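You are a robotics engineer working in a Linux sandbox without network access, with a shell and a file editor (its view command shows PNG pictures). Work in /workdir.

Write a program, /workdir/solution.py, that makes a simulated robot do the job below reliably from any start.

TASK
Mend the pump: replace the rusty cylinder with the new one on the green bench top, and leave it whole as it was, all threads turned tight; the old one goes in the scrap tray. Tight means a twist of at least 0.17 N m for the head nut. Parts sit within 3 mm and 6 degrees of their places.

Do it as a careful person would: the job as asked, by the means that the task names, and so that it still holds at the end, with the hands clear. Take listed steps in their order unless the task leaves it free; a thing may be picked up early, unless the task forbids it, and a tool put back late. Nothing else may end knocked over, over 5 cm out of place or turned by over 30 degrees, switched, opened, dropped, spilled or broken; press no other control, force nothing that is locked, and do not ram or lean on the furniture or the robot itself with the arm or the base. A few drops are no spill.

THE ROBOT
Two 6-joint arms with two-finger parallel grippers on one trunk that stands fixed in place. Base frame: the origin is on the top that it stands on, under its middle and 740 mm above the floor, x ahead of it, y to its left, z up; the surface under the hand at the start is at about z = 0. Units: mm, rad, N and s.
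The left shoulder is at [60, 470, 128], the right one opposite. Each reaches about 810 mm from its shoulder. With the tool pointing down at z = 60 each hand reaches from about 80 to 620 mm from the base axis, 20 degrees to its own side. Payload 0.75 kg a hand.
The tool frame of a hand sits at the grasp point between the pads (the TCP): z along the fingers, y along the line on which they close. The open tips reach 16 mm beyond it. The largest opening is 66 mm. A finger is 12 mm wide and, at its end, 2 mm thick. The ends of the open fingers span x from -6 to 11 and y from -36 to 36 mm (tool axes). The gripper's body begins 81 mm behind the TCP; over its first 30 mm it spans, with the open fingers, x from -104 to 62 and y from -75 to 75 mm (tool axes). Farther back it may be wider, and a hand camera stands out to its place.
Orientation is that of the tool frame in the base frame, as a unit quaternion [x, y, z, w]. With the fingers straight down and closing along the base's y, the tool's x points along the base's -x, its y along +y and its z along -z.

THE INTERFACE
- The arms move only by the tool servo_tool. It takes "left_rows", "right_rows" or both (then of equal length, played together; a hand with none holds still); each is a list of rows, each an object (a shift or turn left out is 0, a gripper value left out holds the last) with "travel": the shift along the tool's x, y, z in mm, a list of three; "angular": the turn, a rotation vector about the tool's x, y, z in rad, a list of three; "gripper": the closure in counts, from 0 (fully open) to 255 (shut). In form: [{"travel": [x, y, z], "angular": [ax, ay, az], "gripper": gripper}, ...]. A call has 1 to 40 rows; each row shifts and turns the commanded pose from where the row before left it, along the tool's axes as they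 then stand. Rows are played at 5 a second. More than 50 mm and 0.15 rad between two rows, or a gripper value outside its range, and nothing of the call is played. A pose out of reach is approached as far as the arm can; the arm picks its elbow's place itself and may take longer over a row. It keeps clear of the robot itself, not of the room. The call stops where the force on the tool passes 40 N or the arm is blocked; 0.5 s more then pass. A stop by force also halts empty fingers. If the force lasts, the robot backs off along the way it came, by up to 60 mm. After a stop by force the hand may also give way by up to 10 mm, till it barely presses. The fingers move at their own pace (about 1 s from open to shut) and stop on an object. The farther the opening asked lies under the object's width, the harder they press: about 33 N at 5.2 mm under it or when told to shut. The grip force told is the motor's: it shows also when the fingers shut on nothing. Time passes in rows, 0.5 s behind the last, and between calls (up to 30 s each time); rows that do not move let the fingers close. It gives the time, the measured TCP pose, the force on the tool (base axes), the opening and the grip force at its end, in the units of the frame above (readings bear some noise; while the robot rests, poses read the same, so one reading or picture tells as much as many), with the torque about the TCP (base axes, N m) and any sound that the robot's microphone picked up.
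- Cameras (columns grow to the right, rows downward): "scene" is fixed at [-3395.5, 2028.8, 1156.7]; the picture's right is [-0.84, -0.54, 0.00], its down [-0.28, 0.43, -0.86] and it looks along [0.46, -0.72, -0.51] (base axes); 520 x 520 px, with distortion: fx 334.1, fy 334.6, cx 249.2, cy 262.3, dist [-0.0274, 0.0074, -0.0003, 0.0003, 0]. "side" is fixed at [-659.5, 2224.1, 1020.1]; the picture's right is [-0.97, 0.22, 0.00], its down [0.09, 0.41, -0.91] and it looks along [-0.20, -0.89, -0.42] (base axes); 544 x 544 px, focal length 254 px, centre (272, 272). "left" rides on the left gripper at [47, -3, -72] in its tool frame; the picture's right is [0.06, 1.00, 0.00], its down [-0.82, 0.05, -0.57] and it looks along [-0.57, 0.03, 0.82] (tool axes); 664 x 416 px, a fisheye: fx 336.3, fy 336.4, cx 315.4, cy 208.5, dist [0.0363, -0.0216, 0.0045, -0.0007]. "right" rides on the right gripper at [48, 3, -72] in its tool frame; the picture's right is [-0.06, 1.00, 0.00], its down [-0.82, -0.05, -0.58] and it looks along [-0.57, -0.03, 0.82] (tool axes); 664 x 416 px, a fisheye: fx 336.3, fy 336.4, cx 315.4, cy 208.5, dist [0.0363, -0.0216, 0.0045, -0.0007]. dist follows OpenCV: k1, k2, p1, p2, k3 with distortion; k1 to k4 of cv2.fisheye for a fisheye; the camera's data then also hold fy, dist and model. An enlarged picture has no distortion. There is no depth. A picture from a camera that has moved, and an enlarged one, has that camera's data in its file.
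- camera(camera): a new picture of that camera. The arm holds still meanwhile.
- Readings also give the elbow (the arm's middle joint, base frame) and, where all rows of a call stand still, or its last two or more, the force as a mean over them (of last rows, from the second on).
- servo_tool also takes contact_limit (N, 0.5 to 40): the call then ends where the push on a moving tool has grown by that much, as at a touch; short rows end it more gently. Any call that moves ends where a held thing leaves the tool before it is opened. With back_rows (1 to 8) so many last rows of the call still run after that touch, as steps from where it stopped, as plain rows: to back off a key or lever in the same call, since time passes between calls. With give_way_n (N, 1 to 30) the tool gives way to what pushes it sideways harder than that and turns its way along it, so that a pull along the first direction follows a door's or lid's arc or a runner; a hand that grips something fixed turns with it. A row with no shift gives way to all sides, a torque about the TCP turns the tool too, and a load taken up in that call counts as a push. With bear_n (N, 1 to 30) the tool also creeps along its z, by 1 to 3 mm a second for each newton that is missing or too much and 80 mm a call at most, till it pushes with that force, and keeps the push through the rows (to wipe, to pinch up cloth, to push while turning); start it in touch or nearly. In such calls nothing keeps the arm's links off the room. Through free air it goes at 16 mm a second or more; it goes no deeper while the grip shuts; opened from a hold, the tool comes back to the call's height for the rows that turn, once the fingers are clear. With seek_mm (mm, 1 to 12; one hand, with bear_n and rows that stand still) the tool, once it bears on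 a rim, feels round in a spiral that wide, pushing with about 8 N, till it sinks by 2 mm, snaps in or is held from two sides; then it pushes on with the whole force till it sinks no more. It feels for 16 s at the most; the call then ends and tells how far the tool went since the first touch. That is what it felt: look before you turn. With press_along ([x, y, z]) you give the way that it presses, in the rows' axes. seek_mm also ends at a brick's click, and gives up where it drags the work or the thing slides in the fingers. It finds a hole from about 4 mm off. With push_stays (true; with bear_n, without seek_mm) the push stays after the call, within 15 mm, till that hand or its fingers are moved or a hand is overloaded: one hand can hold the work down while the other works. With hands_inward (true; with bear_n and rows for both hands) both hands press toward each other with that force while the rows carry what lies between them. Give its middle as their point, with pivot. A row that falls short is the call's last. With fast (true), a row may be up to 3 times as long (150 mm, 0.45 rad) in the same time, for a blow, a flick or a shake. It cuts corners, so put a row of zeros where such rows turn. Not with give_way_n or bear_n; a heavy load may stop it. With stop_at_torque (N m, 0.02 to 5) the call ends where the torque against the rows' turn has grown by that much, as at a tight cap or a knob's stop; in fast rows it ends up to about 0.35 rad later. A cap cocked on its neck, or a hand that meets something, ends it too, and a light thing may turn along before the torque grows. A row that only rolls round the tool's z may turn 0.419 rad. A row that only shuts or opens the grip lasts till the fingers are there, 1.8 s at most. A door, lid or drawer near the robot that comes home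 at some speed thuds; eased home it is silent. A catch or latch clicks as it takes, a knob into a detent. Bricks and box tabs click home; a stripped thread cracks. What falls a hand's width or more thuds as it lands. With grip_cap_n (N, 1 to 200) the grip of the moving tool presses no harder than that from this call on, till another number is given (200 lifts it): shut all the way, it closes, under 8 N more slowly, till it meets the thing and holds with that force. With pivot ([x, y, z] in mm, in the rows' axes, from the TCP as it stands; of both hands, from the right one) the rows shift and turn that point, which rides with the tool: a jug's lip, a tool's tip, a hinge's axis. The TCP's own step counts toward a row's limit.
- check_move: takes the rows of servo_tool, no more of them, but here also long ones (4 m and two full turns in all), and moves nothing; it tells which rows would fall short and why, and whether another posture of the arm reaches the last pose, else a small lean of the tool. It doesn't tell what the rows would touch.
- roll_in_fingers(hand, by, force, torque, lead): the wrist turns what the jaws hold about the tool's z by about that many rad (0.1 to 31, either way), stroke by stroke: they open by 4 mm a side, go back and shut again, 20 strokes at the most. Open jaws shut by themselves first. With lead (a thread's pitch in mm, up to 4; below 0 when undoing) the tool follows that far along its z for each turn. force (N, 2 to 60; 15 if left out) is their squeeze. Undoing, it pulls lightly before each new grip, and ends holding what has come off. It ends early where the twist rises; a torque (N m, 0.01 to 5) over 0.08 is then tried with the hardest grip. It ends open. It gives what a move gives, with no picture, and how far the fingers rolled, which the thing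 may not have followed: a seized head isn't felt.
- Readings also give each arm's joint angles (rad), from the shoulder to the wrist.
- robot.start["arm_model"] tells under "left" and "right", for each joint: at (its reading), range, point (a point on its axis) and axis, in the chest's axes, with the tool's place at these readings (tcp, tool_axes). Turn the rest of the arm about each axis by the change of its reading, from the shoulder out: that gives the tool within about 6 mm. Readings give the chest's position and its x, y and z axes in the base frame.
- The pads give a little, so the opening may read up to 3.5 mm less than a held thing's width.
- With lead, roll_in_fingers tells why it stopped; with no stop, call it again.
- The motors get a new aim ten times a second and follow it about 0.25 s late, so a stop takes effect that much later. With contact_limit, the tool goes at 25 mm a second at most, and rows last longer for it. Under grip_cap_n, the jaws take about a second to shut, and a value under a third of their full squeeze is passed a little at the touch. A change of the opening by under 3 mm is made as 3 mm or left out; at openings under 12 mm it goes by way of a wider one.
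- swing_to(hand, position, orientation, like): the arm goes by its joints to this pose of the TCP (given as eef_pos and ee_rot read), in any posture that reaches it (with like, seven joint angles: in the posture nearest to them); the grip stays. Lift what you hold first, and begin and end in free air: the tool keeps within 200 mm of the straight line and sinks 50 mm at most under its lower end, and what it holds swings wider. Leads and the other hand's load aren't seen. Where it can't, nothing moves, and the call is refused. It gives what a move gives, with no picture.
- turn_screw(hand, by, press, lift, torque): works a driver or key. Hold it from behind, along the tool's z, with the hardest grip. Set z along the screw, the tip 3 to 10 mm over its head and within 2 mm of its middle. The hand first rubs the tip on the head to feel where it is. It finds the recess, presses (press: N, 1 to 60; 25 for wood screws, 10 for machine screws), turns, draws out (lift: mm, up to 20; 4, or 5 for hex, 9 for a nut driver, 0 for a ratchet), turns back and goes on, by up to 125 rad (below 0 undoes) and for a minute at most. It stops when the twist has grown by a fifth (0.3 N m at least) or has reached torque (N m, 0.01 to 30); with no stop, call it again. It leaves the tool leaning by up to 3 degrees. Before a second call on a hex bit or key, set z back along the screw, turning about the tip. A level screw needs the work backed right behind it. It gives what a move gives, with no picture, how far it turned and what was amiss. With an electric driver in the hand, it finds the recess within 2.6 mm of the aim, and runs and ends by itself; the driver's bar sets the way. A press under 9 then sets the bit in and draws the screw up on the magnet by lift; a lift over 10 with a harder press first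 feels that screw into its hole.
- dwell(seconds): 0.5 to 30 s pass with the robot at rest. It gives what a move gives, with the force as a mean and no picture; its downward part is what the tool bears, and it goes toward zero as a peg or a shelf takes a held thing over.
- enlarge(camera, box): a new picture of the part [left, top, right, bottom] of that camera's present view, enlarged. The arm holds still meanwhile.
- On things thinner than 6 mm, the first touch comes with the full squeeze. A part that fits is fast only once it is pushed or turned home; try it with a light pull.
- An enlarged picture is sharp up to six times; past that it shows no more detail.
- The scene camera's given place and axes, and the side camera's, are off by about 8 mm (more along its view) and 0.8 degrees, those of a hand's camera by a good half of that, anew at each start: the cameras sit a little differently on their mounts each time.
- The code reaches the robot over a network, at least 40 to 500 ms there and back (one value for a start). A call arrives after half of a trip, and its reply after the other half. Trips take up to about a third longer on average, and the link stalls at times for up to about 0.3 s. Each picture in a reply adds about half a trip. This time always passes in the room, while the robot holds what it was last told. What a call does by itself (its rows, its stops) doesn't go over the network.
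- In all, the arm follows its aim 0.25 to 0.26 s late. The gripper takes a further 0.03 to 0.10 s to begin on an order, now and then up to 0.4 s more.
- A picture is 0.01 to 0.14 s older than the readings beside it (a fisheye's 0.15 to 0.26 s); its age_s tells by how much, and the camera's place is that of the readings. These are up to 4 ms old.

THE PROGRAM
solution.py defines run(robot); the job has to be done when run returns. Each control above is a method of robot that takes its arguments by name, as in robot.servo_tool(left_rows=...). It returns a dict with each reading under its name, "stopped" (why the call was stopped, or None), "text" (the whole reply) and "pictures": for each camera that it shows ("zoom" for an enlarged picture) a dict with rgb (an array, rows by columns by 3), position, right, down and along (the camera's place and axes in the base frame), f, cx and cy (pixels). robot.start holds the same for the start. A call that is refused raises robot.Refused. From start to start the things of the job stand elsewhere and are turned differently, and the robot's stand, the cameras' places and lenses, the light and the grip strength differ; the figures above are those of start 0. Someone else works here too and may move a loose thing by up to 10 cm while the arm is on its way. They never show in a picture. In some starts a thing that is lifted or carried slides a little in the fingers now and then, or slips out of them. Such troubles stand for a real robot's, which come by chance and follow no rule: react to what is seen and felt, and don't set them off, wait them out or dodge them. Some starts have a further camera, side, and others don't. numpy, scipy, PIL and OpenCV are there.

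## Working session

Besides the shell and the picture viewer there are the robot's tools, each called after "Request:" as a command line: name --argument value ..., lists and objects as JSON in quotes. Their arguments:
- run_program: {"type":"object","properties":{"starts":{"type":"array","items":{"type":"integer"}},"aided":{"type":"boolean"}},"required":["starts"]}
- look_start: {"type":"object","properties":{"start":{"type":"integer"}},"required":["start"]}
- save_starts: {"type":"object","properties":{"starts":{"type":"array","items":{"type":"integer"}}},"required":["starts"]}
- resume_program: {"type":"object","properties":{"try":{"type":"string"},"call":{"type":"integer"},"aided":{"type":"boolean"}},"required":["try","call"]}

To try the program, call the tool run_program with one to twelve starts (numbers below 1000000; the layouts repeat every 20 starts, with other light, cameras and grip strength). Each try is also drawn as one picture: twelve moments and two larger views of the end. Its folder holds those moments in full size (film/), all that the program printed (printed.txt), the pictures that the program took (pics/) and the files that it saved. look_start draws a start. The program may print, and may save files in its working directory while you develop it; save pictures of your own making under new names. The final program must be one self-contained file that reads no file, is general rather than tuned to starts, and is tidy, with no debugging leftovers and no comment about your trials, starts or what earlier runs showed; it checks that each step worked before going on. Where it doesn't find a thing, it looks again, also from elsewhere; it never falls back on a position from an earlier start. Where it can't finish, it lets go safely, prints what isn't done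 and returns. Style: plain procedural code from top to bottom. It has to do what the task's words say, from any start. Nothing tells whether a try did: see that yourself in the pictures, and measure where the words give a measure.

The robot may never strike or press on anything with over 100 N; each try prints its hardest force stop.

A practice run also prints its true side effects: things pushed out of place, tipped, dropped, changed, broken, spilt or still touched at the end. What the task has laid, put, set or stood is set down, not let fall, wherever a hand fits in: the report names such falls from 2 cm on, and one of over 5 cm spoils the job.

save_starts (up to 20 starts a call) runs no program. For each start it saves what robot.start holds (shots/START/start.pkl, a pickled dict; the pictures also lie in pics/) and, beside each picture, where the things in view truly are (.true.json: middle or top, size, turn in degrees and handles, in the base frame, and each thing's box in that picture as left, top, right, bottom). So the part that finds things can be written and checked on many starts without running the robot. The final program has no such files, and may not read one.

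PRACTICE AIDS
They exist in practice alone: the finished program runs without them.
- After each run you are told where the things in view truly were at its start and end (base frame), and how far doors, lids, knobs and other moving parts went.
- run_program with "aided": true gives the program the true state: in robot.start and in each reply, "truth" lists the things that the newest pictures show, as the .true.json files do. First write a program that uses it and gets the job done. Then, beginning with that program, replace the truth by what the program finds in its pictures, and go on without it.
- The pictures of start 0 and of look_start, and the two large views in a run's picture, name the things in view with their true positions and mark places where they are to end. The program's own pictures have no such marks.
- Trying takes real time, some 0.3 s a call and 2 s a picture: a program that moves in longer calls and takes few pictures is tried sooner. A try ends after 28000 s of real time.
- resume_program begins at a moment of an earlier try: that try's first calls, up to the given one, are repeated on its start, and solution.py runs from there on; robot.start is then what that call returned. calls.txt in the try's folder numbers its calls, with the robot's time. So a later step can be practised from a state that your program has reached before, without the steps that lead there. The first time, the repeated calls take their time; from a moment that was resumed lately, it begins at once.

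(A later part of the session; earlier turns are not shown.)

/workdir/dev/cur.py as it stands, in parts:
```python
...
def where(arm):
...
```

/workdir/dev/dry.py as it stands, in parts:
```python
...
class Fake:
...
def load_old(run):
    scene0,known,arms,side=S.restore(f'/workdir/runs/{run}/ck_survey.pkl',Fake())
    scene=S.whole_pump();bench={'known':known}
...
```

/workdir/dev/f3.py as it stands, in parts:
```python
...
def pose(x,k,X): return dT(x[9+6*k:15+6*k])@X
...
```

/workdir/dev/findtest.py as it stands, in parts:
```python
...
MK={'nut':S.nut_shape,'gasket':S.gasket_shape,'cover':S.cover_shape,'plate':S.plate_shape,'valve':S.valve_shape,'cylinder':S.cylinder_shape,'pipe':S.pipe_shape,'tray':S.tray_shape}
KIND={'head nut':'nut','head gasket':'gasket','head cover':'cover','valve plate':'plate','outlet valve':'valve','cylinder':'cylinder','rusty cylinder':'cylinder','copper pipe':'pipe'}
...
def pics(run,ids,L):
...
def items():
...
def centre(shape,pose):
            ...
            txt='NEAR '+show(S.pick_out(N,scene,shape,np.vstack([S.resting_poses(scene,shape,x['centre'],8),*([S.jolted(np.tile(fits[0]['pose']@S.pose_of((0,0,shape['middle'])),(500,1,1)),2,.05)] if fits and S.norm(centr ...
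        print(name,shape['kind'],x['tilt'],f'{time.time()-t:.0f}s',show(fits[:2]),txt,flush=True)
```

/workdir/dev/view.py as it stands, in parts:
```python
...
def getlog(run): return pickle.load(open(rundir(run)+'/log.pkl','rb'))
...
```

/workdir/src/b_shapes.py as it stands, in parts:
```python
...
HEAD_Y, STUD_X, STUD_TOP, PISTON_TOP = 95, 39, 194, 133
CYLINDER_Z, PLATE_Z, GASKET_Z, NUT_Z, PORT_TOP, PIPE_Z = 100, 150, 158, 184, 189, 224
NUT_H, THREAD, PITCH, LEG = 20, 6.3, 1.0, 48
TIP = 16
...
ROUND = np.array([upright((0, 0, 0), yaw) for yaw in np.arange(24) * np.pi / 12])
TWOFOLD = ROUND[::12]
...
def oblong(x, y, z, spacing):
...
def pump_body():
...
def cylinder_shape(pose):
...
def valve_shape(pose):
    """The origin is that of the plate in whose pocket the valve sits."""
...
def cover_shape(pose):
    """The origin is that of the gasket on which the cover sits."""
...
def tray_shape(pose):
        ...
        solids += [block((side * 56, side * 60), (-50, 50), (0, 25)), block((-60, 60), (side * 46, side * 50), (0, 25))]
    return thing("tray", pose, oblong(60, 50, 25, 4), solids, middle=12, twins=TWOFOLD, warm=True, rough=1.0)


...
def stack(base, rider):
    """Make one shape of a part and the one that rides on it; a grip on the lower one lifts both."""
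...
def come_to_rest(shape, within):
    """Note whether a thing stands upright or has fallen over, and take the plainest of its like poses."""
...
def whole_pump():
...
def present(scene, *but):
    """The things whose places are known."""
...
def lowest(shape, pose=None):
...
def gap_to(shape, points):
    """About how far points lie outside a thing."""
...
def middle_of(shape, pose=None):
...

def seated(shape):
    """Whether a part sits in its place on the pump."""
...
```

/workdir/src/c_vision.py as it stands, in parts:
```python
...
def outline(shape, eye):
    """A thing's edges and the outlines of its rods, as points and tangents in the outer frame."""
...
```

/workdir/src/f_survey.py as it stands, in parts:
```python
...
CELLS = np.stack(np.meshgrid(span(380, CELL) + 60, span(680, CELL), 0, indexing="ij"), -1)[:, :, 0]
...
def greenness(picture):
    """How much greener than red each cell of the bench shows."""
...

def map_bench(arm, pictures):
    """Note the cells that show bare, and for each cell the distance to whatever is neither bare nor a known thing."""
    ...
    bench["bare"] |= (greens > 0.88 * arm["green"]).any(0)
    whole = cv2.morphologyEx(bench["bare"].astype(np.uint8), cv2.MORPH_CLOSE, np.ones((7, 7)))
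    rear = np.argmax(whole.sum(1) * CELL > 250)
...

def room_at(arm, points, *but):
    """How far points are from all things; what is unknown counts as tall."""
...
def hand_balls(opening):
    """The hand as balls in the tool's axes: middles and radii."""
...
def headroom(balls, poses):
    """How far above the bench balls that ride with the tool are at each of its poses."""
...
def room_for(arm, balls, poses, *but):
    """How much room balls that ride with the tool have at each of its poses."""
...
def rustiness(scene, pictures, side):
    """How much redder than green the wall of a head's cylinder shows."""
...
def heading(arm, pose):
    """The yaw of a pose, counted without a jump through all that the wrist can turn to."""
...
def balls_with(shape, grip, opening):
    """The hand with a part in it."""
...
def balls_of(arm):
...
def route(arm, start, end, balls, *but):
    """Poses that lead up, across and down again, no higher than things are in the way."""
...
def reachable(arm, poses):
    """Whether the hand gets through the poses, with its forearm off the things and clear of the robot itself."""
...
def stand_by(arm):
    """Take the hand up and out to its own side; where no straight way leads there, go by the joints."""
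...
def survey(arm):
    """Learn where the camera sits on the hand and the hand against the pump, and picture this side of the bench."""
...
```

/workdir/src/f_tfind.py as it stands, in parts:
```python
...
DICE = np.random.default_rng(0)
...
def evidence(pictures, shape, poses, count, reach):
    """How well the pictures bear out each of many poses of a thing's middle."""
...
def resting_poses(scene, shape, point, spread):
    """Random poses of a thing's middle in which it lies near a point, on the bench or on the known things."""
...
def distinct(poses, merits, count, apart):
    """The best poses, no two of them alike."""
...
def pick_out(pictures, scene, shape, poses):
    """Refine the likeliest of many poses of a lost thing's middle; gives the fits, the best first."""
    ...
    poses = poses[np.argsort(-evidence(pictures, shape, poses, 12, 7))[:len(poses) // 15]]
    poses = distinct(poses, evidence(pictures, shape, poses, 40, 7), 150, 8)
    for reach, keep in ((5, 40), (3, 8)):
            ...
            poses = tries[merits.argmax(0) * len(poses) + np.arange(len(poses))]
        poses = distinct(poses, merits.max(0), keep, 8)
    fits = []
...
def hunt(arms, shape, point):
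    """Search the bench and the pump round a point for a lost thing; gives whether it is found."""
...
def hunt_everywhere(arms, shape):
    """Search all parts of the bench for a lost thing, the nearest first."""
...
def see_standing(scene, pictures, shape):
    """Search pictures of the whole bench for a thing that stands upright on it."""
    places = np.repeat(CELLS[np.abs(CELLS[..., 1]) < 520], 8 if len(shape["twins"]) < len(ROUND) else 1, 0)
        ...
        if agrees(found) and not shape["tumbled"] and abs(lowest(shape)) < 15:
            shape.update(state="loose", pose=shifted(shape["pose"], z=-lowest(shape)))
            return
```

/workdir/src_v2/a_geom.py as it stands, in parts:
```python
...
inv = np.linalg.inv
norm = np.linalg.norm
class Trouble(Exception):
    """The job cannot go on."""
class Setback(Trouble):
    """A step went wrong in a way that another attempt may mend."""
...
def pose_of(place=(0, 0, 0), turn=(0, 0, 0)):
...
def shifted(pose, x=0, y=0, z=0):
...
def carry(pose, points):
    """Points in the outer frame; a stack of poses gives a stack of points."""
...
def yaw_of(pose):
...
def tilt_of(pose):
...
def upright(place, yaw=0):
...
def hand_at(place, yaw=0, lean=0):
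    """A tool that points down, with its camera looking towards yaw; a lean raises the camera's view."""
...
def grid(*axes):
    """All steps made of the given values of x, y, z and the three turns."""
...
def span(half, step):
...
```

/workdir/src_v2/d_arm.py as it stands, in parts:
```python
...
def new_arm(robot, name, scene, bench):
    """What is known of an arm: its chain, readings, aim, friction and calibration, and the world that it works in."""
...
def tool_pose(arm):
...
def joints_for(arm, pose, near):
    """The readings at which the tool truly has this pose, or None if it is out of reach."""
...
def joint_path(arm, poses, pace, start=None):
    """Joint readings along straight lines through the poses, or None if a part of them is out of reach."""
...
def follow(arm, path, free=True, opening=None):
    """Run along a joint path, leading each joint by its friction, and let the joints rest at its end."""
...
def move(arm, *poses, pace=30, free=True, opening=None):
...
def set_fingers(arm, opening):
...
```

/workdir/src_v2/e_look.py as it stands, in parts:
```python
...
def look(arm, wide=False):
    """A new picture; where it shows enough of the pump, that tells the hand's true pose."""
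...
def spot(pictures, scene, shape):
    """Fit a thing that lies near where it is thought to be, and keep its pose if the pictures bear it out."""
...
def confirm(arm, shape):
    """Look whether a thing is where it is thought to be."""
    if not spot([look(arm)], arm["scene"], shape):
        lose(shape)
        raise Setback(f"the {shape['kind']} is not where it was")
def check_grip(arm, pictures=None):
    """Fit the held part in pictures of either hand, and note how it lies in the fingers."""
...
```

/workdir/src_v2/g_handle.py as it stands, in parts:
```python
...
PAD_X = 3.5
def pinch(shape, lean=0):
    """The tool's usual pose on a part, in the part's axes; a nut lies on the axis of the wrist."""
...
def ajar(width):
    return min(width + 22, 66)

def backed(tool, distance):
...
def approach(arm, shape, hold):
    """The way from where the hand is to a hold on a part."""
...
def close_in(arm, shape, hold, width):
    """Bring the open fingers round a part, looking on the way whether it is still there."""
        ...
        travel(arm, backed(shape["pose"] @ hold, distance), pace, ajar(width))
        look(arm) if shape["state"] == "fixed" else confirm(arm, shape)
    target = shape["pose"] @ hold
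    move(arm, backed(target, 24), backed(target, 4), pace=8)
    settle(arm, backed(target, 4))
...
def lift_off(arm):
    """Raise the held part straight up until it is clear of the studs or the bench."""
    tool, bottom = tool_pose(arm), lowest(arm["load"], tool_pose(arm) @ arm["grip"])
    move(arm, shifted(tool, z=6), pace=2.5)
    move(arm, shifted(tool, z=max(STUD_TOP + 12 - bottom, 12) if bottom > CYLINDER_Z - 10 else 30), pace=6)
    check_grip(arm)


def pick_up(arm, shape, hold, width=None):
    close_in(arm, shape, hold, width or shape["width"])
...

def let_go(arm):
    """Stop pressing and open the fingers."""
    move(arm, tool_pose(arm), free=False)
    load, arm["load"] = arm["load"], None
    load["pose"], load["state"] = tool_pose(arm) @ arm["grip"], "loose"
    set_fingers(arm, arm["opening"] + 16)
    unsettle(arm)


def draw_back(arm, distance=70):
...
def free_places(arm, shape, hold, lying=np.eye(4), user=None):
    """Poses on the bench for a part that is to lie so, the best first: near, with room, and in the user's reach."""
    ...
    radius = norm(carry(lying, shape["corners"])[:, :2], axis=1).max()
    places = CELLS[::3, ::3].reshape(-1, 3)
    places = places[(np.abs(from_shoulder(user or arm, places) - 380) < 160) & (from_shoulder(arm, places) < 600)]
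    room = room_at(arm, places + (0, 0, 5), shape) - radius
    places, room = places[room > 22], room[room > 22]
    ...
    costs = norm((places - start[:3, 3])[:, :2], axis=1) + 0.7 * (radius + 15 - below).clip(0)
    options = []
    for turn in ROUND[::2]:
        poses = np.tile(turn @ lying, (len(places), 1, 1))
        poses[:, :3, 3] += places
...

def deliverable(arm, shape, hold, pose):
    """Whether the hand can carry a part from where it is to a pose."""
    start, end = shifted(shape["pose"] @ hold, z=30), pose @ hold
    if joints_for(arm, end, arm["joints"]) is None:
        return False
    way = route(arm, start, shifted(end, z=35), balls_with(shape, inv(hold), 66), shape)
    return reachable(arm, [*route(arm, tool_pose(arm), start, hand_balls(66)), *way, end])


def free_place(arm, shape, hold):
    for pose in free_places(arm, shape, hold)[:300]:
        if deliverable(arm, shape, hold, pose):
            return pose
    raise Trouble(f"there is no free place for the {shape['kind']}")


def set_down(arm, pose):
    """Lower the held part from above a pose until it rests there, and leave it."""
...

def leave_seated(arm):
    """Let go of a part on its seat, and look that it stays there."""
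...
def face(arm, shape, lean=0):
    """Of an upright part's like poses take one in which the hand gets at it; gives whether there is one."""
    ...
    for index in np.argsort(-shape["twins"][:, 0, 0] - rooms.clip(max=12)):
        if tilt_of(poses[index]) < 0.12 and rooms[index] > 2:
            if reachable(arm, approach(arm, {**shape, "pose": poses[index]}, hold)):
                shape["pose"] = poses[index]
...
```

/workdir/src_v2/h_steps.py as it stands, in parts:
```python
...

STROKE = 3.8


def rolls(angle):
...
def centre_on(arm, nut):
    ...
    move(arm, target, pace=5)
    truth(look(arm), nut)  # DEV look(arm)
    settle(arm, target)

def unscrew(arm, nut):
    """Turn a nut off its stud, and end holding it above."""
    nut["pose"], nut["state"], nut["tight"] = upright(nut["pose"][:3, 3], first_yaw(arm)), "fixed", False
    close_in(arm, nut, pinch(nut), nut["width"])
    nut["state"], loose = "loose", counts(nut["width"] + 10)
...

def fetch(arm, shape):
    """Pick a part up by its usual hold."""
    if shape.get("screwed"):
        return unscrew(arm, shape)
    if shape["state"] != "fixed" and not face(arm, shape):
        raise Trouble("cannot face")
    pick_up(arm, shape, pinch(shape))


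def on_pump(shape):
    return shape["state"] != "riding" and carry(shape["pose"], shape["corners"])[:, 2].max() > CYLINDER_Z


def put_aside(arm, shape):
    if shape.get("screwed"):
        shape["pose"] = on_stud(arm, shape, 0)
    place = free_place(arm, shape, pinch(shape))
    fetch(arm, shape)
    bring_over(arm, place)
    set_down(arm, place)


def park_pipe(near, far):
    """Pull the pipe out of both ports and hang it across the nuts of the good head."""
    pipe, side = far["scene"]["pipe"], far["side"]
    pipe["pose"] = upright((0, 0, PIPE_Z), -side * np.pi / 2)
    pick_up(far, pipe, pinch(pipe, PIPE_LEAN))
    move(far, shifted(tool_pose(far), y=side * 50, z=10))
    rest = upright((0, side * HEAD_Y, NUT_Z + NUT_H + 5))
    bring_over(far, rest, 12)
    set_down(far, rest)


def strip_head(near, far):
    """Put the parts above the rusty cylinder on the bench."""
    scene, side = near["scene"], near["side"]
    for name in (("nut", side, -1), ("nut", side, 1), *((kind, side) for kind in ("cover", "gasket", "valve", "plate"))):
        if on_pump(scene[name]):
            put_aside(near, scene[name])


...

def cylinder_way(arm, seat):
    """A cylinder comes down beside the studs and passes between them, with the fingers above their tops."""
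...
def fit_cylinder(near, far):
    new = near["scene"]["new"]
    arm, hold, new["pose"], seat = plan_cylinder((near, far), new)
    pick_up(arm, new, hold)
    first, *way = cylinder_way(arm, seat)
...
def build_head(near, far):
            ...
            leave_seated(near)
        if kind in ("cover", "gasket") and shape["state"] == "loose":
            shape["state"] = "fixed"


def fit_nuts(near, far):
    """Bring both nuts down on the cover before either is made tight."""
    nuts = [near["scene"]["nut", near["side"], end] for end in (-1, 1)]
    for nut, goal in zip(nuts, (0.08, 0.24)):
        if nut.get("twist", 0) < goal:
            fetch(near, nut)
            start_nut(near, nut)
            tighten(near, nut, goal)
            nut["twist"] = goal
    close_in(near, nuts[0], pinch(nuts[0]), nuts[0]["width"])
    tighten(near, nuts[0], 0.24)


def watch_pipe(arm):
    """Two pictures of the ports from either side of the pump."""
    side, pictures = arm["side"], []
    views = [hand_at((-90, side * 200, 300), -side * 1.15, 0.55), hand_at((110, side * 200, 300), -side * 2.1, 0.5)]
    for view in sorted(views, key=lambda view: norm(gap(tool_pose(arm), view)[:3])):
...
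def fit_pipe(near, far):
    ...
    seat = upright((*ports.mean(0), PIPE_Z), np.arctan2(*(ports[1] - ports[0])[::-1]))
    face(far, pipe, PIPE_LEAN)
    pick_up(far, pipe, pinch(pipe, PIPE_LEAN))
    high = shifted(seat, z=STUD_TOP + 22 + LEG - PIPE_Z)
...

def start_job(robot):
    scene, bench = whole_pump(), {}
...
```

```bash
cd /workdir; python3 - <<'E'
p='src/b_shapes.py';s=open(p).read()
s=s.replace('oblong(60, 50, 25, 4), solids, middle=12','oblong(60, 50, 23.5, 4), solids, middle=12')
open(p,'w').write(s)
p='src/f_tfind.py';s=open(p).read()
s=s.replace("poses = distinct(poses, evidence(pictures, shape, poses, 40, 7), 150, 8)","poses = distinct(poses, evidence(pictures, shape, poses, 40, 7), 150, 6 + size / 12)")
s=s.replace("poses = distinct(poses, merits.max(0), keep, 8)","poses = distinct(poses, merits.max(0), keep, 6 + size / 8)")
open(p,'w').write(s)

p='src/g_handle.py';s=open(p).read()
s=s.replace("return min(width + 22, 66)","return min(width + 14, 66)")
s=s.replace('''    tool, bottom = tool_pose(arm), lowest(arm["load"], tool_pose(arm) @ arm["grip"])
    move(arm, shifted(tool, z=6), pace=2.5)
    move(arm, shifted(tool, z=max(STUD_TOP + 12 - bottom, 12) if bottom > CYLINDER_Z - 10 else 30), pace=6)
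''','''    tool, bottom = tool_pose(arm), lowest(arm["load"], tool_pose(arm) @ arm["grip"])
    move(arm, shifted(tool, z=6), pace=2.5)
    if bottom > CYLINDER_Z - 10:
        move(arm, shifted(tool, z=max(STUD_TOP + 12 - bottom, 12)), pace=6)
    else:
        move(arm, backed(shifted(tool, z=6), 24 + 100 * (1 + tool[2, 2])), pace=6)
''')
s=s.replace('''    places = CELLS[::3, ::3].reshape(-1, 3)
''','''    places = arm["bench"]["places"]
''')
a=s.index('def deliverable');b=s.index('def set_down')
s=s[:a]+'''def deliverable(arm, shape, hold, pose):
    """Whether the hand can carry a part from where it is to a pose."""
    start, end = backed(shape["pose"] @ hold, 30), pose @ hold
    if joints_for(arm, end, arm["zero"]) is None:
        return False
    way = route(arm, start, shifted(end, z=35), balls_with(shape, inv(hold), 66), shape)
    return reachable(arm, [*route(arm, tool_pose(arm), start, hand_balls(66)), *way, end, backed(end, 70), end])


def first_deliverable(arm, shape, hold, poses):
    return next((pose for pose in poses[:100] + poses[100::15] if deliverable(arm, shape, hold, pose)), None)


'''+s[b:]
s=s.replace('''    let_go(arm)
    draw_back(arm)
    confirm(arm, load)


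def bring_over''','''    let_go(arm)
    draw_back(arm)
    if load["tumbled"]:
        come_to_rest(load, 0.3)
    confirm(arm, load)


def bring_over''')
a=s.index('def seated');b=s.index('def leave_seated')
s=s[:a]+s[b:]
s=s.replace('''        if tilt_of(poses[index]) < 0.12 and rooms[index] > 2:
''','''        if not shape["tumbled"] and rooms[index] > 2:
''')
s+='''# ---------------------------------------------------------------- parts that lie badly

LEANS = span(np.pi, np.pi / 24)[1:]


def holds_on(arm, shape):
    """The holds on a part that leave the hand room, in its axes: tool poses, widths, and what speaks against each."""
    long, spins = np.ptp(shape["corners"][:, 0]) > 80, shape["twins"]
    if shape["kind"] == "pipe":
        spins = np.array([pose_of(turn=(spin, 0, 0)) @ turn for spin in LEANS[::2] for turn in TWOFOLD])
    lines = [(spin, shape["width"], 0) for spin in spins]
    if "thickness" in shape:
        lines += [(pose_of(turn=(side * np.pi / 2, 0, 0)), shape["thickness"], 10) for side in (-1, 1)]
    steps = grid((0, -30, 30) if long else 0, 0, (2, 5, 8, 12), 0, LEANS, 0)
    ways = np.array([hand_at((x, 0, 0), 0, lean) @ pose_of((-PAD_X, 0, depth - TIP)) for x, _, depth, _, lean, _ in steps])
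    alone, found = {**shape, "pose": np.eye(4)}, []
    for turn, width, dislike in lines:
        holds, balls = shifted(turn @ ways, z=shape["middle"]), hand_balls(ajar(width))
        tools = shape["pose"] @ holds
        good = (tools[:, 2, 2] < -0.45) & (np.abs(tools[:, 2, 1]) < 0.72) & (headroom(balls, tools) > -0.5)
        good[good] = gap_to(alone, carry(holds[good], hand_balls(width + 5)[:, :3])).min(1, initial=9) > 0
        if good.any():
            tools = tools[good]
            room = np.min([room_for(arm, balls, backed(tools, distance), shape) for distance in (0, 25, 50)], 0)
            costs = dislike + 0.2 * np.abs(steps[good, 0]) - 0.8 * steps[good, 2] - room.clip(max=12)
            costs += 15 * np.abs(tools[:, 2, 1]) + 20 * (1 + tools[:, 2, 2])
            found += [(hold, width, cost) for hold, cost in zip(holds[good][room > 1], costs[room > 1])]
    return found


def set_right(arms, shape, up, places):
    """Take a part however it lies and set it down, with its axis up as near to plumb as a hand can turn it.

    The function places gives the poses to choose from for an arm, a hold and a way to lie. Gives whether it was done.
    """
    found = holds_on(arms[0], shape)
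    if not found:
        return False
    holds, widths, costs = map(np.array, zip(*found))
    tools = np.array([pose_of(turn=(roll, 0, 0)) @ hand_at((0, 0, 0), 0, lean)
                      for roll in (0, -0.75, 0.75) for lean in LEANS[(LEANS > -0.8) & (LEANS < 1.6)]])
    lying = tools @ inv(holds)[:, None]
    plumb = lying[..., 2, :3] @ up
    either = "reversible" in shape or not up[2]
    room = np.array([headroom(hand_balls(ajar(width)), tools) for width in widths]) - np.array([lowest(shape, row) for row in lying])
    costs = costs[:, None] + 70 * np.arccos((np.abs(plumb) if either else plumb).clip(-1, 1))
    costs += 40 * np.abs(tools[:, 2, 1]) + 20 * (1 + tools[:, 2, 2]) - room.clip(max=4) + DICE.uniform(0, 3, room.shape)
    gets_at, failed = {}, np.zeros((2, len(tools)))
    for hold, tool in zip(*np.unravel_index(np.argsort(np.where(room > -0.5, costs, np.inf), None), room.shape)):
        for index, arm in enumerate(arms):
            if room[hold, tool] <= -0.5 or failed[index, tool] >= 2 or failed.sum() > 30 or arm["load"]:
                continue
            if (index, hold) not in gets_at:
                gets_at[index, hold] = (joints_for(arm, shape["pose"] @ holds[hold], arm["zero"]) is not None
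                                        and reachable(arm, approach(arm, shape, holds[hold])))
            if gets_at[index, hold]:
                place = first_deliverable(arm, shape, holds[hold], places(arm, holds[hold], lying[hold, tool]))
                failed[index, tool] += 1
                if place is not None:
                    say("set right", shape["kind"], arm["name"], "width", widths[hold], "pick", np.degrees(tilt_of(shape["pose"] @ holds[hold])).round() - 180, "set", np.degrees(tilt_of(tools[tool])).round() - 180, "tilt", np.degrees(tilt_of(shape["pose"])).round(), "to", np.degrees(tilt_of(place)).round(), place[:3, 3].round(), "fails", failed.sum() - 1)  # DEV
                    pick_up(arm, shape, holds[hold], widths[hold])
                    if shape["tumbled"] and place[2, 3] < CYLINDER_Z:
                        place = place @ holds[hold] @ arm["grip"]
                        place = shifted(place, z=-lowest(shape, place))
                    bring_over(arm, place)
                    set_down(arm, place)
                    return True
    return False


def rearrange(user, shape):
    """Let either hand bring a part to a free place on the bench, and as near to upright as it can, for the user."""
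    up = np.eye(3)[1 if shape["kind"] == "pipe" else 2]
    if not set_right((user, user["other"]), shape, up, lambda arm, hold, lying: free_places(arm, shape, hold, lying, user)):
        raise Trouble(f"the {shape['kind']} lies where no hand gets at it")


def uncover(arm, shape):
    """Put aside what has fallen on a part."""
    for other in present(arm["scene"], shape):
        points = outline({**other, "tumbled": True}, np.array([0, 0, 1e4]))[:, :3]
        under = min(gap_to(shape, points - (0, 0, depth)).min() for depth in (0, 2, 4)) < -1
        if under and "width" in other and other["state"] == "loose" and middle_of(other)[2] > middle_of(shape)[2] + 2:
            rearrange(arm, other)


def make_ready(arm, shape, lean=0):
    """See that a hand can take a part by its usual hold."""
    for _ in range(4):
        if shape["state"] == "fixed" or shape.get("screwed"):
            return
        uncover(arm, shape)
        if face(arm, shape, lean):
            return
        rearrange(arm, shape)
    raise Setback(f"the {shape['kind']} does not come to lie right")


'''
open(p,'w').write(s)

p='src/h_steps.py';s=open(p).read()
s=s.replace('''    truth(look(arm), nut)  # DEV look(arm)
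''','''    look(arm)
    truth(LAST[0], nut)  # DEV
''')
s=s.replace('''    nut["pose"], nut["state"], nut["tight"] = upright(nut["pose"][:3, 3], first_yaw(arm)), "fixed", False
''','''    nut["pose"], nut["state"] = upright(nut["pose"][:3, 3], first_yaw(arm)), "fixed"
''')
a=s.index('def fetch');b=s.index('def cylinder_way')
s=s[:a]+'''def fetch(arm, shape):
    """Pick a part up by its usual hold."""
    make_ready(arm, shape)
    if shape.get("screwed"):
        unscrew(arm, shape)
    else:
        pick_up(arm, shape, pinch(shape))


def on_pump(shape):
    return shape["state"] != "riding" and carry(shape["pose"], shape["corners"])[:, 2].max() > CYLINDER_Z + 5


def put_aside(arm, shape):
    if shape.get("screwed"):
        shape["pose"] = on_stud(arm, shape, 0)
    make_ready(arm, shape)
    if on_pump(shape):
        place = first_deliverable(arm, shape, pinch(shape), free_places(arm, shape, pinch(shape)))
        if place is None:
            raise Trouble(f"there is no free place for the {shape['kind']}")
        fetch(arm, shape)
        bring_over(arm, place)
        set_down(arm, place)


def pipe_rests(side, lying):
    """The poses of the pipe with its bar across the nuts of a head."""
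    return [shifted(turn @ lying, *((0, side * HEAD_Y, NUT_Z + NUT_H + 5) - (turn @ lying)[:3, 3])) for turn in TWOFOLD]


def park_pipe(near, far):
    """Pull the pipe out of both ports, or take it from where it has fallen, and hang it on the good head's nuts."""
    pipe, side = far["scene"]["pipe"], far["side"]
    rest = pipe_rests(side, np.eye(4))[0]
    for _ in range(4):
        miss = np.abs(pipe["pose"][:3, 3] - rest[:3, 3])
        if not pipe["tumbled"] and (miss < (20, 10, 4)).all() and abs(pipe["pose"][1, 0]) < 0.3:
            return
        if seated(pipe):
            pipe["pose"] = upright(pipe["pose"][:3, 3], -side * np.pi / 2)
            pick_up(far, pipe, pinch(pipe, PIPE_LEAN))
            move(far, shifted(tool_pose(far), y=side * 50, z=10))
            bring_over(far, rest, 12)
            set_down(far, rest)
        elif not set_right((far, near), pipe, np.eye(3)[2], lambda arm, hold, lying: pipe_rests(side, lying)):
            rearrange(far, pipe)
    raise Setback("the pipe does not come to hang")


def strip_head(near, far):
    """Put the parts above the rusty cylinder on the bench."""
    scene, side = near["scene"], near["side"]
    for name in (("nut", side, -1), ("nut", side, 1), *((kind, side) for kind in ("cover", "gasket", "valve", "plate"))):
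        if on_pump(scene[name]):
            put_aside(near, scene[name])


def scrap_cylinder(near, far):
    """Take the rusty cylinder off its piston and stand it in the tray."""
    old, tray = near["scene"]["cylinder", near["side"]], near["scene"]["tray"]
    if (np.abs(carry(inv(tray["pose"]), middle_of(old))) < (35, 25, 36)).all():
        return
    make_ready(near, old)
    poses = upright((*tray["pose"][:2, 3], 4)) @ ROUND
    rooms = room_for(near, hand_balls(66), poses @ pinch(old), old)
    order = np.argsort([abs(heading(near, pose)) - room for pose, room in zip(poses, rooms.clip(max=20))])
    place = first_deliverable(near, old, pinch(old), list(poses[order]))
    if place is None:
        raise Trouble("the tray is out of reach")
    fetch(near, old)
    bring_over(near, place, 90)
    confirm(near, tray)
    set_down(near, upright((*tray["pose"][:2, 3], 4), yaw_of(place)))


'''+s[b:]
s=s.replace('''    options = []
    for arm in arms:
        for lean in (0, 0.2, 0.35, 0.5, 0.6):''','''    options = []
    for arm in () if new["tumbled"] else arms:
        for lean in (0, 0.2, 0.35, 0.5, 0.6):''')
s=s.replace('''    new = near["scene"]["new"]
    arm, hold, new["pose"], seat = plan_cylinder((near, far), new)
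    pick_up''','''    """Bring the new cylinder onto the piston."""
    new = near["scene"]["new"]
    if seated(new):
        return
    uncover(near, new)
    plan = plan_cylinder((near, far), new)
    if plan is None:
        rearrange(near, new)
        raise Setback("the new cylinder had to be stood elsewhere")
    arm, hold, new["pose"], seat = plan
    pick_up''')
s=s.replace('''        if kind in ("cover", "gasket") and shape["state"] == "loose":
            shape["state"] = "fixed"
''','''        if kind in ("cover", "gasket") and shape["state"] == "loose":
            shape["state"] = "fixed"
''')
a=s.index('def fit_nuts');b=s.index('def watch_pipe')
s=s[:a]+'''def fit_nuts(near, far):
    """Bring both nuts down on the cover before either is made tight."""
    for end, goal in ((-1, SNUG), (1, TIGHT), (-1, TIGHT)):
        nut = near["scene"]["nut", near["side"], end]
        reached = nut.get("reached", 0)
        if reached < goal:
            nut["reached"] = 0
            if reached:
                close_in(near, nut, pinch(nut), nut["width"])
            else:
                fetch(near, nut)
                start_nut(near, nut)
            tighten(near, nut, goal)
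            nut["reached"] = goal


'''+s[b:]
s=s.replace("STROKE = 3.8\n","STROKE = 3.8\nSNUG, TIGHT = 0.08, 0.24\n")
s=s.replace('''    face(far, pipe, PIPE_LEAN)
    pick_up''','''    if seated(pipe):
        return
    park_pipe(near, far)
    face(far, pipe, PIPE_LEAN)
    pick_up''')
a=s.index('def start_job')
s=s[:a]+'''# ---------------------------------------------------------------- the job

def withdraw(arm):
    """Take a hand out of whatever it was at."""
    tool = tool_pose(arm)
    if min(room_for(arm, balls_of(arm), [tool]), headroom(balls_of(arm), tool)) < 20:
        if arm["load"]:
            lift_off(arm)
        else:
            set_fingers(arm, min(arm["opening"] + 14, 66))
            draw_back(arm, 50 if joint_path(arm, [backed(tool, 52)], 30) else 0)
    stand_by(arm)


def lay_down(arm):
    """Put what a hand holds on the bench, as level as it can without a new grip."""
    load, hold = arm["load"], inv(arm["grip"])
    check_grip(arm)
    if load["kind"] == "pipe" and not load["tumbled"]:
        places = pipe_rests(-arm["scene"]["new"]["seat"][1, 3] / HEAD_Y, np.eye(4))
    else:
        places = free_places(arm, load, hold, hand_at((0, 0, 0)) @ arm["grip"] if load["tumbled"] else np.eye(4))
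    place = first_deliverable(arm, load, hold, places)
    if place is None:
        raise Trouble(f"there is no free place for the {load['kind']}")
    bring_over(arm, place)
    set_down(arm, place)


def find_again(arms, shape):
    """Search for a lost thing; a gasket or a valve may be hidden by the part that fell with it."""
    scene, side = arms[0]["scene"], arms[0]["side"]
    mate = scene.get(({"gasket": "cover", "valve": "plate"}.get(shape["kind"]), side))
    if shape["kind"] == "gasket" and seated(mate):
        shape.update(pose=mate["pose"], state="loose", tumbled=False)
    elif not hunt(arms, shape, middle_of(shape)):
        if mate and (shape["kind"] == "gasket" or mate["tumbled"]):
            shape.update(pose=mate["pose"], state="loose")
            scene["beneath"] = dict(shape)
            shape["state"] = "lost"
            try:
                rearrange(arms[0], mate)
            finally:
                del scene["beneath"]
            if hunt(arms, shape, middle_of(shape)):
                return
        hunt_everywhere(arms, shape)
    if mate and mate["state"] == "loose" and norm(middle_of(shape) - middle_of(shape, mate["pose"])) < 1.5:
        base, rider = (shape, mate) if shape["kind"] == "gasket" else (mate, shape)
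        if not (base["tumbled"] or rider["tumbled"]):
            stack(base, rider)
    if shape["kind"] == "nut":
        shape["screwed"] = on_pump(shape) and norm((shape["pose"] - shape["seat"])[:2, 3]) < 3


def recover(arms):
    """Get both hands clear, find what is lost and put down what is held."""
    for arm in arms:
        withdraw(arm)
    for shape in sorted(arms[0]["scene"].values(), key=lambda shape: shape["kind"] in ("gasket", "valve")):
        if shape["state"] == "lost":
            find_again(arms, shape)
    for arm in arms:
        if arm["load"]:
            lay_down(arm)


def persist(step, arms):
    """Do a step, and after each setback take it up again from how things then are."""
    for attempt in range(10):
        try:
            if attempt or any(shape["state"] == "lost" for shape in arms[0]["scene"].values()):
                recover(arms)
            return step(*arms)
        except Setback as setback:
            print(f"Setback: {setback}.")
            say("SETBACK", step.__name__, setback)  # DEV
            checkpoint(f"call{DEV['calls']}", arms)  # DEV
    raise Trouble("too many setbacks")


def take_stock(arms):
    """Find the pump, its rusty head, the tray and the new cylinder; put first the arm on the rusty head's side."""
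    scene, views = arms[0]["scene"], []
    for arm in arms:
        stand_by(arm)
    for arm in arms:
        views.append(survey(arm))
        map_bench(arm, views[-1])
    set_origin(arms[0])  # DEV
    arms.sort(key=lambda arm: -rustiness(scene, views[0] + views[1], arm["side"]))
    old = scene["cylinder", arms[0]["side"]]
    old["warm"] = True
    for name, shape in (("tray", tray_shape(np.eye(4))), ("new", cylinder_shape(old["seat"]))):
        scene[name], shape["state"] = shape, "lost"
        if not any(see_standing(scene, pictures, shape) for pictures in (views[0] + views[1], *views)):
            hunt_everywhere(arms, shape)
    for shape in present(scene):
        arms[0]["bench"]["bare"] |= gap_to(shape, CELLS + (0, 0, 2)) < 22
    map_bench(arms[0], views[0][:0] or views[arms[0]["side"] < 0])


def new_arms(robot):
    scene, bench = whole_pump(), {"bare": np.zeros(CELLS.shape[:2], bool), "free": np.zeros(CELLS.shape[:2])}
    arms = [new_arm(robot, name, scene, bench) for name in ("left", "right")]
    arms[0]["other"], arms[1]["other"] = arms[::-1]
    DEV["arms"] = arms  # DEV
    return arms


STEPS = (park_pipe, strip_head, scrap_cylinder, fit_cylinder, build_head, fit_nuts, fit_pipe)


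'''
open(p,'w').write(s)
p='src/f_tfind.py';s=open(p).read()
s=s.replace('''            shape.update(state="loose", pose=shifted(shape["pose"], z=-lowest(shape)))
            return
''','''            shape.update(state="loose", pose=shifted(shape["pose"], z=-lowest(shape)))
            return True
    return False
''').replace("for a thing that stands upright on it.","for a thing that stands upright on it; gives whether it is found.")
open(p,'w').write(s)
E
cat > dev/full.py <<'E'
def main(robot):
    arms = new_arms(robot)
    take_stock(arms)
    checkpoint("survey", arms)
    for step in STEPS:
        persist(step, arms)
        checkpoint(step.__name__, arms)
    for arm in arms:
        stand_by(arm)
    print("done")
E
./build.sh dev/full.py
```

```text
(no output)
```

```bash
cd /workdir; python3 - <<'E'
p='src/f_survey.py';s=open(p).read()
a=s.index('def map_bench');b=s.index('    whole = cv2.morph')
s=s[:a]+'''def map_bench(arm, pictures, things=()):
    """Note the cells that show bare or lie under things, and for each cell the distance to whatever else there is."""
    bench, greens = arm["bench"], np.array([greenness(picture) for picture in pictures])
    if "green" not in arm:
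        arm["green"] = np.percentile(greens[greens > 0], 85)
    bench["bare"] |= (greens > 0.88 * arm["green"]).any(0)
    for shape in things:
        bench["bare"] |= gap_to(shape, CELLS + (0, 0, 2)) < 22
'''+s[b:]
open(p,'w').write(s)
p='src/g_handle.py';s=open(p).read()
s=s.replace("room = room_at(arm, places + (0, 0, 5), shape) - radius","room = room_at(arm, places + (0, 0, 5)) - radius")
s=s.replace('''    found = holds_on(arms[0], shape)
    if not found:
        return False
''','''    found = holds_on(arms[0], shape)
    if not found:
        return False
    for arm in arms:
        stand_by(arm)
''')
s=s.replace('''                    set_down(arm, place)
                    return True''','''                    set_down(arm, place)
                    stand_by(arm)
                    return True''')
open(p,'w').write(s)
p='src/e_look.py';s=open(p).read()
s=s.replace('''    """Look whether a thing is where it is thought to be."""
    if not spot([look(arm)], arm["scene"], shape):
''','''    """Look whether a thing is where it is thought to be, and a plate still has its valve."""
    pictures = [look(arm)]
    there = spot(pictures, arm["scene"], shape)
    if there and shape["kind"] == "plate" and "bare" in shape:
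        there = spot(pictures, arm["scene"], {**shape["rider"], "pose": shape["pose"], "tumbled": True})
    if not there:
''')
open(p,'w').write(s)
p='src/h_steps.py';s=open(p).read()
a=s.index('def withdraw');b=s.index('def new_arms')
s=s[:a]+'''def withdraw(arm):
    """Take a hand out of whatever it was at."""
    tool = tool_pose(arm)
    if tool[2, 3] < 280 and min(room_for(arm, balls_of(arm), [tool]), headroom(balls_of(arm), tool)) < 20:
        if arm["load"]:
            lift_off(arm)
        else:
            set_fingers(arm, min(arm["opening"] + 14, 66))
            follow(arm, joint_path(arm, [backed(tool, 50)], 12) or [arm["joints"]] * 2)
    stand_by(arm)


def lay_down(arm, far):
    """Put down what a hand holds, as level as it can be without a new grip."""
    load, hold = arm["load"], inv(arm["grip"])
    check_grip(arm)
    if load["kind"] == "pipe" and not load["tumbled"]:
        places = pipe_rests(far["side"], np.eye(4))
    else:
        places = free_places(arm, load, hold, hand_at((0, 0, 0)) @ arm["grip"] if load["tumbled"] else np.eye(4))
    place = first_deliverable(arm, load, hold, places)
    if place is None:
        raise Trouble(f"there is no free place for the {load['kind']}")
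    bring_over(arm, place)
    set_down(arm, place)


def find_again(arms, shape):
    """Search for a lost thing; a gasket or a valve may be hidden by the part that fell with it."""
    scene, point = arms[0]["scene"], middle_of(shape)
    mate = scene.get(({"gasket": "cover", "valve": "plate"}.get(shape["kind"]), arms[0]["side"]))
    if shape["kind"] == "gasket" and seated(mate):
        shape.update(pose=mate["pose"], state="loose", tumbled=False)
    elif not hunt(arms, shape, point):
        covered = mate and (shape["kind"] == "gasket" or mate["tumbled"])
        if covered:
            point = middle_of(mate)
            rearrange(arms[0], mate)
        if not (covered and hunt(arms, shape, point)):
            hunt_everywhere(arms, shape)
    if mate and norm(middle_of(shape) - middle_of(shape, mate["pose"])) < 2 and not (shape["tumbled"] or mate["tumbled"]):
        stack(*((shape, mate) if shape["kind"] == "gasket" else (mate, shape)))
    if shape["kind"] == "nut":
        shape["screwed"] = on_pump(shape) and norm((shape["pose"] - shape["seat"])[:2, 3]) < 3


def recover(arms):
    """Get both hands clear, find what is lost and put down what is held."""
    for arm in arms:
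        withdraw(arm)
    for shape in sorted(arms[0]["scene"].values(), key=lambda shape: shape["kind"] in ("gasket", "valve")):
        if shape["state"] == "lost":
            find_again(arms, shape)
    for arm in sorted(arms, key=lambda arm: arm["load"] is not None):
        if arm["load"]:
            lay_down(arm, arms[1])
        stand_by(arm)


def persist(step, arms):
    """Do a step, and after each setback take it up again from how things then are."""
    for attempt in range(10):
        try:
            if attempt:
                recover(arms)
            return step(*arms)
        except Setback as setback:
            print(f"Setback: {setback}.")
            say("SETBACK", step.__name__, setback)  # DEV
            checkpoint(f"call{DEV['calls']}", arms)  # DEV
    raise Trouble("there were too many setbacks")


def take_stock(arms):
    """Find the pump, its rusty head, the tray and the new cylinder; put first the arm on the rusty head's side."""
    scene, views = arms[0]["scene"], []
    for arm in arms:
        stand_by(arm)
    for arm in arms:
        views.append(survey(arm))
        map_bench(arm, views[-1], [scene["body"]])
    set_origin(arms[0])  # DEV
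    arms.sort(key=lambda arm: -rustiness(scene, views[0] + views[1], arm["side"]))
    old = scene["cylinder", arms[0]["side"]]
    old["warm"] = True
    for name, shape in (("tray", tray_shape(np.eye(4))), ("new", cylinder_shape(old["seat"]))):
        scene[name], shape["state"] = shape, "lost"
        if not any(see_standing(scene, pictures, shape) for pictures in (views[0] + views[1], *views)):
            hunt_everywhere(arms, shape)
        map_bench(arms[0], [], [shape])


'''+s[b:]
open(p,'w').write(s)
E
cat > dev/stress.py <<'E'
RATE = 0.35
def arm_stress(robot, arms):
    global lift_off
    rng = np.random.default_rng(int(abs(robot.start["left_eef_pos"][0]) * 10 + abs(robot.start["right_eef_pos"][1]) * 1000))
    plain, seen = lift_off, set()
    def lift_off(arm):
        key = (DEV["step"], id(arm["load"]))
        DEV["fuse"] = None
        if key not in seen and arm["load"]["kind"] not in ("valve", "cover") and rng.random() < RATE:
            DEV["fuse"] = rng.uniform(45, 220)
        seen.add(key)
        plain(arm)


def main(robot):
    arms = new_arms(robot)
    take_stock(arms)
    checkpoint("survey", arms)
    arm_stress(robot, arms)
    for step in STEPS:
        DEV["step"] = step.__name__
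        persist(step, arms)
        checkpoint(step.__name__, arms)
    for arm in arms:
        stand_by(arm)
    print("done")
E
./build.sh dev/stress.py; cd dev; cat > valvetest.py <<'E'
from findtest import *
for run in sorted(glob.glob('/workdir/runs/02[23]*')):
    L=getlog(run);out=[]
    for d in L:
        if d['kind']=='spot' and 'plate' in d['text'] and ('plate',1) in d['scene']:
            (p,),scene=pics(run,[d['pic']],L);S.DEV['arm']={'name':'x','mount':0,'opening':0,'joints':0,'scene':{}}
            v={**S.valve_shape(scene['plate',1]['pose']),'tumbled':True};S.DEV['out'].clear();S.spot([p],scene,v)
            a=S.DEV['out'][-1].split()[4:6]
            v={**S.valve_shape(S.shifted(scene['plate',1]['pose'],x=16,y=8)),'tumbled':True};S.spot([p],scene,v)
            out.append('/'.join(a)+' ('+S.DEV['out'][-1].split()[4]+')')
    print(run[-7:],*out)
E
python3 valvetest.py
```

```text
start60 0.92/66 (0.12) 0.85/61 (0.11) 0.92/66 (0.10) 0.94/68 (0.07)
start61 0.92/66 (0.09)
start74 0.90/65 (0.18)
start75 0.85/61 (0.07)
start76 0.78/56 (0.07) 0.86/62 (0.06) 0.88/63 (0.10) 0.89/64 (0.07)
start77 0.83/60 (0.04) 0.89/64 (0.04) 0.89/64 (0.04) 0.76/55 (0.04)
start62 0.86/62 (0.11) 0.83/60 (0.14) 0.88/63 (0.09)
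start63
start64 0.76/55 (0.10) 0.79/57 (0.08) 0.78/56 (0.12)
start65
start66 0.90/65 (0.07) 0.88/63 (0.09) 0.90/65 (0.07)
start67 0.88/63 (0.14) 0.83/60 (0.12) 0.81/58 (0.11)
```

```bash
cd /workdir/dev; cat > poses.py <<'E'
from findtest import *
out={}
for name,run,d,L,k,x in items()[int(sys.argv[1])::2]:
    shape=MK[KIND[x['name']]](d['shape']['seat']);shape['state']='lost'
    ids=d.get(f'near{k}',d.get('near0')) or d['far']
    P,scene=pics(run,ids,L)
    if x['name'].startswith('rusty'): shape['warm']=True
    f=S.pick_out(P,scene,shape,S.resting_poses(scene,shape,x['centre']+(0,0,0),8))
    if f and S.norm(centre(shape,f[0]['pose'])-x['centre'])<4: out[name]=(run,shape['kind'],f[0]['pose'],scene)
pickle.dump(out,open(f'/tmp/poses{sys.argv[1]}.pkl','wb'))
E
export OMP_NUM_THREADS=1 OPENBLAS_NUM_THREADS=1; (python3 poses.py 0 & python3 poses.py 1; wait)
cat > dryfix.py <<'E'
from findtest import *
import dry, traceback
D={**pickle.load(open('/tmp/poses0.pkl','rb')),**pickle.load(open('/tmp/poses1.pkl','rb'))}
S.confirm=lambda *a:None
def load(run,scene0):
    arms=list(S.restore(f'/workdir/runs/{run}/ck_survey.pkl',dry.Fake()))
    L=getlog(run);ids=[d['pic'] for d in L if d['kind']=='locate'][:12];P,_=pics(run,ids,L)
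    scene={}
    for key,v in scene0.items():
        scene[key]=S.pump_body() if v['kind']=='body' else MK[v['kind']](v['seat'])
        scene[key].update(pose=v['pose'],state=v['state'])
        if v['kind']=='gasket': S.stack(scene[key],S.cover_shape(v['pose']))
    bench={"bare": np.zeros(S.CELLS.shape[:2], bool)}
    for a,pp in zip(arms,(P[:6],P[6:])):
        a.update(scene=scene,bench=bench);S.map_bench(a,pp,[scene['body']]+[s for s in S.restore(f'/workdir/runs/{run}/ck_survey.pkl',None)[0]['scene'].values() if s['kind'] in('tray','cylinder')])
    return arms
names=sorted(D,key=float)
for name in (names[int(sys.argv[1])::2] if sys.argv[1] in '01' else sys.argv[1:]):
    run,kind,pose,scene0=D[name]
    try: near,far=load(run,scene0)
    except Exception as e: print(name,'load',repr(e)[:60]);continue
    shape=MK[kind](np.eye(4));shape['pose']=pose;S.come_to_rest(shape,0.11);near['scene']['pipe' if kind=='pipe' else 'x']=shape
    if kind=='pipe': shape['seat']=S.upright((0,0,S.PIPE_Z),np.pi/2)
    S.DEV['out'].clear();t=time.time();res='ok';where=S.middle_of(shape).round().astype(int)
    try: S.park_pipe(near,far) if kind=='pipe' else S.make_ready(near,shape)
    except S.Trouble as e: res=repr(e)
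    except Exception: res=traceback.format_exc()[-600:]
    print(name,kind,where,f'{time.time()-t:.0f}s',res,*['\n      '+l.split('right ',1)[1] for l in S.DEV['out'] if 'set right' in l],flush=True)
E
(python3 dryfix.py 0 > /tmp/a.txt 2>&1 &  python3 dryfix.py 1 > /tmp/b.txt 2>&1; wait); cat /tmp/a.txt /tmp/b.txt | cut -c1-160
```

```text
0.0 pipe [128   0   5] 5s ok 
      pipe right width 7.7 pick -11.0 set -43.0 tilt 90.0 to 55.0 [  0. -95. 209.] fails 0.0 
      pipe right width 7.7 pick -2.0 set -43.0 tilt 55.0 to 10.0 [  0. -95. 209.] fails 5.0
2.0 nut [149 101  15] 0s ok
4.0 pipe [-122   21    8] 1s Trouble('the pipe lies where no hand gets at it')
6.0 nut [ -9 201   5] 5s ok 
      nut left width 22.6 pick -44.0 set -60.0 tilt 179.0 to 75.0 [-82. 257.   9.] fails 0.0 
      nut left width 22.6 pick -37.0 set -38.0 tilt 75.0 to 0.0 [-50. 280.   0.] fails 0.0
9.0 nut [-207  201    8] 11s ok 
      nut left width 22.6 pick -22.0 set -45.0 tilt 156.0 to 90.0 [-123.  212.   12.] fails 0.0 
      nut left width 22.6 pick -15.0 set -45.0 tilt 90.0 to 30.0 [-131.  149.    4.] fails 0.0 
      nut left width 22.6 pick -7.0 set -30.0 tilt 30.0 to 0.0 [-125.  220.    0.] fails 0.0
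12.0 nut [ 14  95 203] 2s ok 
      nut left width 22.6 pick -1.0 set -23.0 tilt 22.0 to 0.0 [-110.  250.    0.] fails 0.0
15.0 nut [174  99  15] 0s ok
18.0 nut [ 39  95 205] 0s ok
21.0 nut [157 101  15] 0s ok
22.1 cover [156  78  22] 1s ok 
      cover left width 55.5 pick -25.0 set 0.0 tilt 25.0 to 0.0 [245. 175.  -4.] fails 0.0
23.1 valve [ 79 -85   7] 0s Trouble('the valve lies where no hand gets at it')
25.0 cylinder [ -88 -329   25] 43s ok 
      cylinder right width 54.6 pick 0.0 set 0.0 tilt 0.0 to 0.0 [170.  -5.   0.] fails 2.0
29.0 nut [145  36  15] 0s ok
30.1 valve [311 275   9] 3s ok 
      valve left width 13 pick -45.0 set 0.0 tilt 93.0 to 90.0 [226. 270.   9.] fails 0.0 
      valve left width 17.5 pick -38.0 set -52.0 tilt 90.0 to 0.0 [205. 340.  -4.] fails 0.0
31.1 cover [-45 397  28] 2s ok 
      cover left width 21.5 pick -8.0 set -43.0 tilt 90.0 to 47.0 [100. 404.  22.] fails 0.0 
      cover left width 21.5 pick -43.0 set -43.0 tilt 47.0 to 47.0 [125. 275.  27.] fails 0.0 
      cover left width 55.5 pick -47.0 set -30.0 tilt 47.0 to 0.0 [175. 430.  -4.] fails 0.0
33.0 cylinder [  72 -300   26] 8s ok 
      cylinder right width 54.6 pick -38.0 set -30.0 tilt 88.0 to 142.0 [265.  55.  57.] fails 9.0 
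      cylinder left width 54.6 pick 0.0 set -38.0 tilt 38.0 to 0.0 [265. 145.   0.] fails 0.0 
      cylinder left width 54.6 pick -15.0 set -15.0 tilt 0.0 to 0.0 [250.  55.   0.] fails 0.0
34.1 valve [216 -56   9] 3s ok 
      valve left width 17.5 pick -45.0 set -60.0 tilt 165.0 to 60.0 [230. 348.   6.] fails 0.0 
      valve left width 17.5 pick -15.0 set -52.0 tilt 60.0 to 0.0 [205. 385.  -4.] fails 0.0
36.0 cylinder [ 60 225  32] 1s ok 
      cylinder left width 54.6 pick -9.0 set -7.0 tilt 16.0 to 0.0 [145. 265.   0.] fails 0.0
38.0 plate [ 32 235   4] 1s ok 
      plate left width 55.5 pick -30.0 set -30.0 tilt 0.0 to 0.0 [-155.  220.    0.] fails 0.0
39.0 gasket [117 181  21] 1s ok 
      gasket left width 57.9 pick -34.0 set -15.0 tilt 12.0 to 8.0 [130. 355.   7.] fails 0.0
40.0 cylinder [ 22 425  25] 1s ok 
      cylinder left width 54.6 pick -23.0 set -23.0 tilt 0.0 to 0.0 [115. 430.   0.] fails 0.0
41.1 valve [84 38  7] 4s ok 
      valve left width 17.5 pick -39.0 set -52.0 tilt 179.0 to 90.0 [205. 156.   9.] fails 3.0 
      valve left width 17.5 pick -30.0 set -52.0 tilt 90.0 to 7.0 [205. 191.  -3.] fails 0.0
42.1 cover [176 334  20] 1s ok 
      cover left width 55.5 pick -21.0 set 0.0 tilt 21.0 to 0.0 [220. 190.  -4.] fails 0.0
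1.0 nut [-110  265   15] 0s ok
3.1 cover [  0  95 173] 0s ok
5.0 nut [-194  152   15] 1s ok 
      nut left width 22.6 pick -15.0 set -8.0 tilt 8.0 to 0.0 [-170.  205.    0.] fails 0.0
7.1 cover [  0  96 174] 0s ok
10.0 nut [-36 259   6] 3s ok 
      nut left width 22.6 pick -57.0 set -45.0 tilt 177.0 to 75.0 [107. 293.   9.] fails 0.0 
      nut left width 22.6 pick -30.0 set -45.0 tilt 75.0 to 0.0 [130. 340.   0.] fails 0.0
14.0 nut [115 140  13] 1s ok 
      nut left width 22.6 pick -21.0 set -45.0 tilt 66.0 to 0.0 [220. 115.   0.] fails 0.0
17.0 nut [  5 205   5] 3s ok 
      nut left width 22.6 pick -15.0 set -60.0 tilt 180.0 to 105.0 [-93. 257.  17.] fails 0.0 
      nut left width 22.6 pick -33.0 set -60.0 tilt 105.0 to 15.0 [-127.  208.    2.] fails 0.0
19.0 pipe [139   8   5] 10s ok 
      pipe left width 7.7 pick -11.0 set -43.0 tilt 89.0 to 54.0 [  0. -95. 209.] fails 0.0 
      pipe right width 7.7 pick -32.0 set -8.0 tilt 54.0 to 23.0 [  0. -95. 209.] fails 0.0 
      pipe right width 7.7 pick -21.0 set -15.0 tilt 23.0 to 8.0 [  0. -95. 209.] fails 5.0
22.0 gasket [164  98   2] 0s ok
23.0 plate [247 192   4] 0s ok
24.0 cylinder [120 264  29] 0s ok
28.0 cylinder [  0  96 126] 0s ok
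30.0 plate [129 109  16] 0s Trouble('the plate lies where no hand gets at it')
31.0 gasket [ 71 273   2] 0s ok
32.0 cylinder [219 252  28] 1s ok 
      cylinder left width 54.6 pick -45.0 set -45.0 tilt 90.0 to 0.0 [145. 310.   0.] fails 0.0
34.0 plate [ 78 175   9] 0s Trouble('the plate lies where no hand gets at it')
35.1 cover [163 294  15] 0s ok
37.0 cylinder [  24 -277   25] 22s ok 
      cylinder right width 54.6 pick -15.0 set -15.0 tilt 0.0 to 0.0 [160. -20.   0.] fails 4.0
38.1 valve [ 32 235  11] 0s ok
39.1 cover [ -8 295  17] 3s ok 
      cover left width 55.5 pick -41.0 set -45.0 tilt 173.0 to 90.0 [108. 368.  50.] fails 0.0 
      cover left width 55.5 pick -38.0 set -52.0 tilt 90.0 to 0.0 [130. 460.  -4.] fails 0.0
41.0 plate [139 163   4] 0s ok
42.0 gasket [146 323  20] 1s ok 
      gasket left width 57.9 pick -26.0 set 0.0 tilt 26.0 to 0.0 [205. 460.   0.] fails 0.0
43.0 cylinder [135 223  30] 2s ok 
      cylinder left width 54.6 pick -4.0 set -8.0 tilt 10.0 to 0.0 [190. 310.   0.] fails 0.0
```

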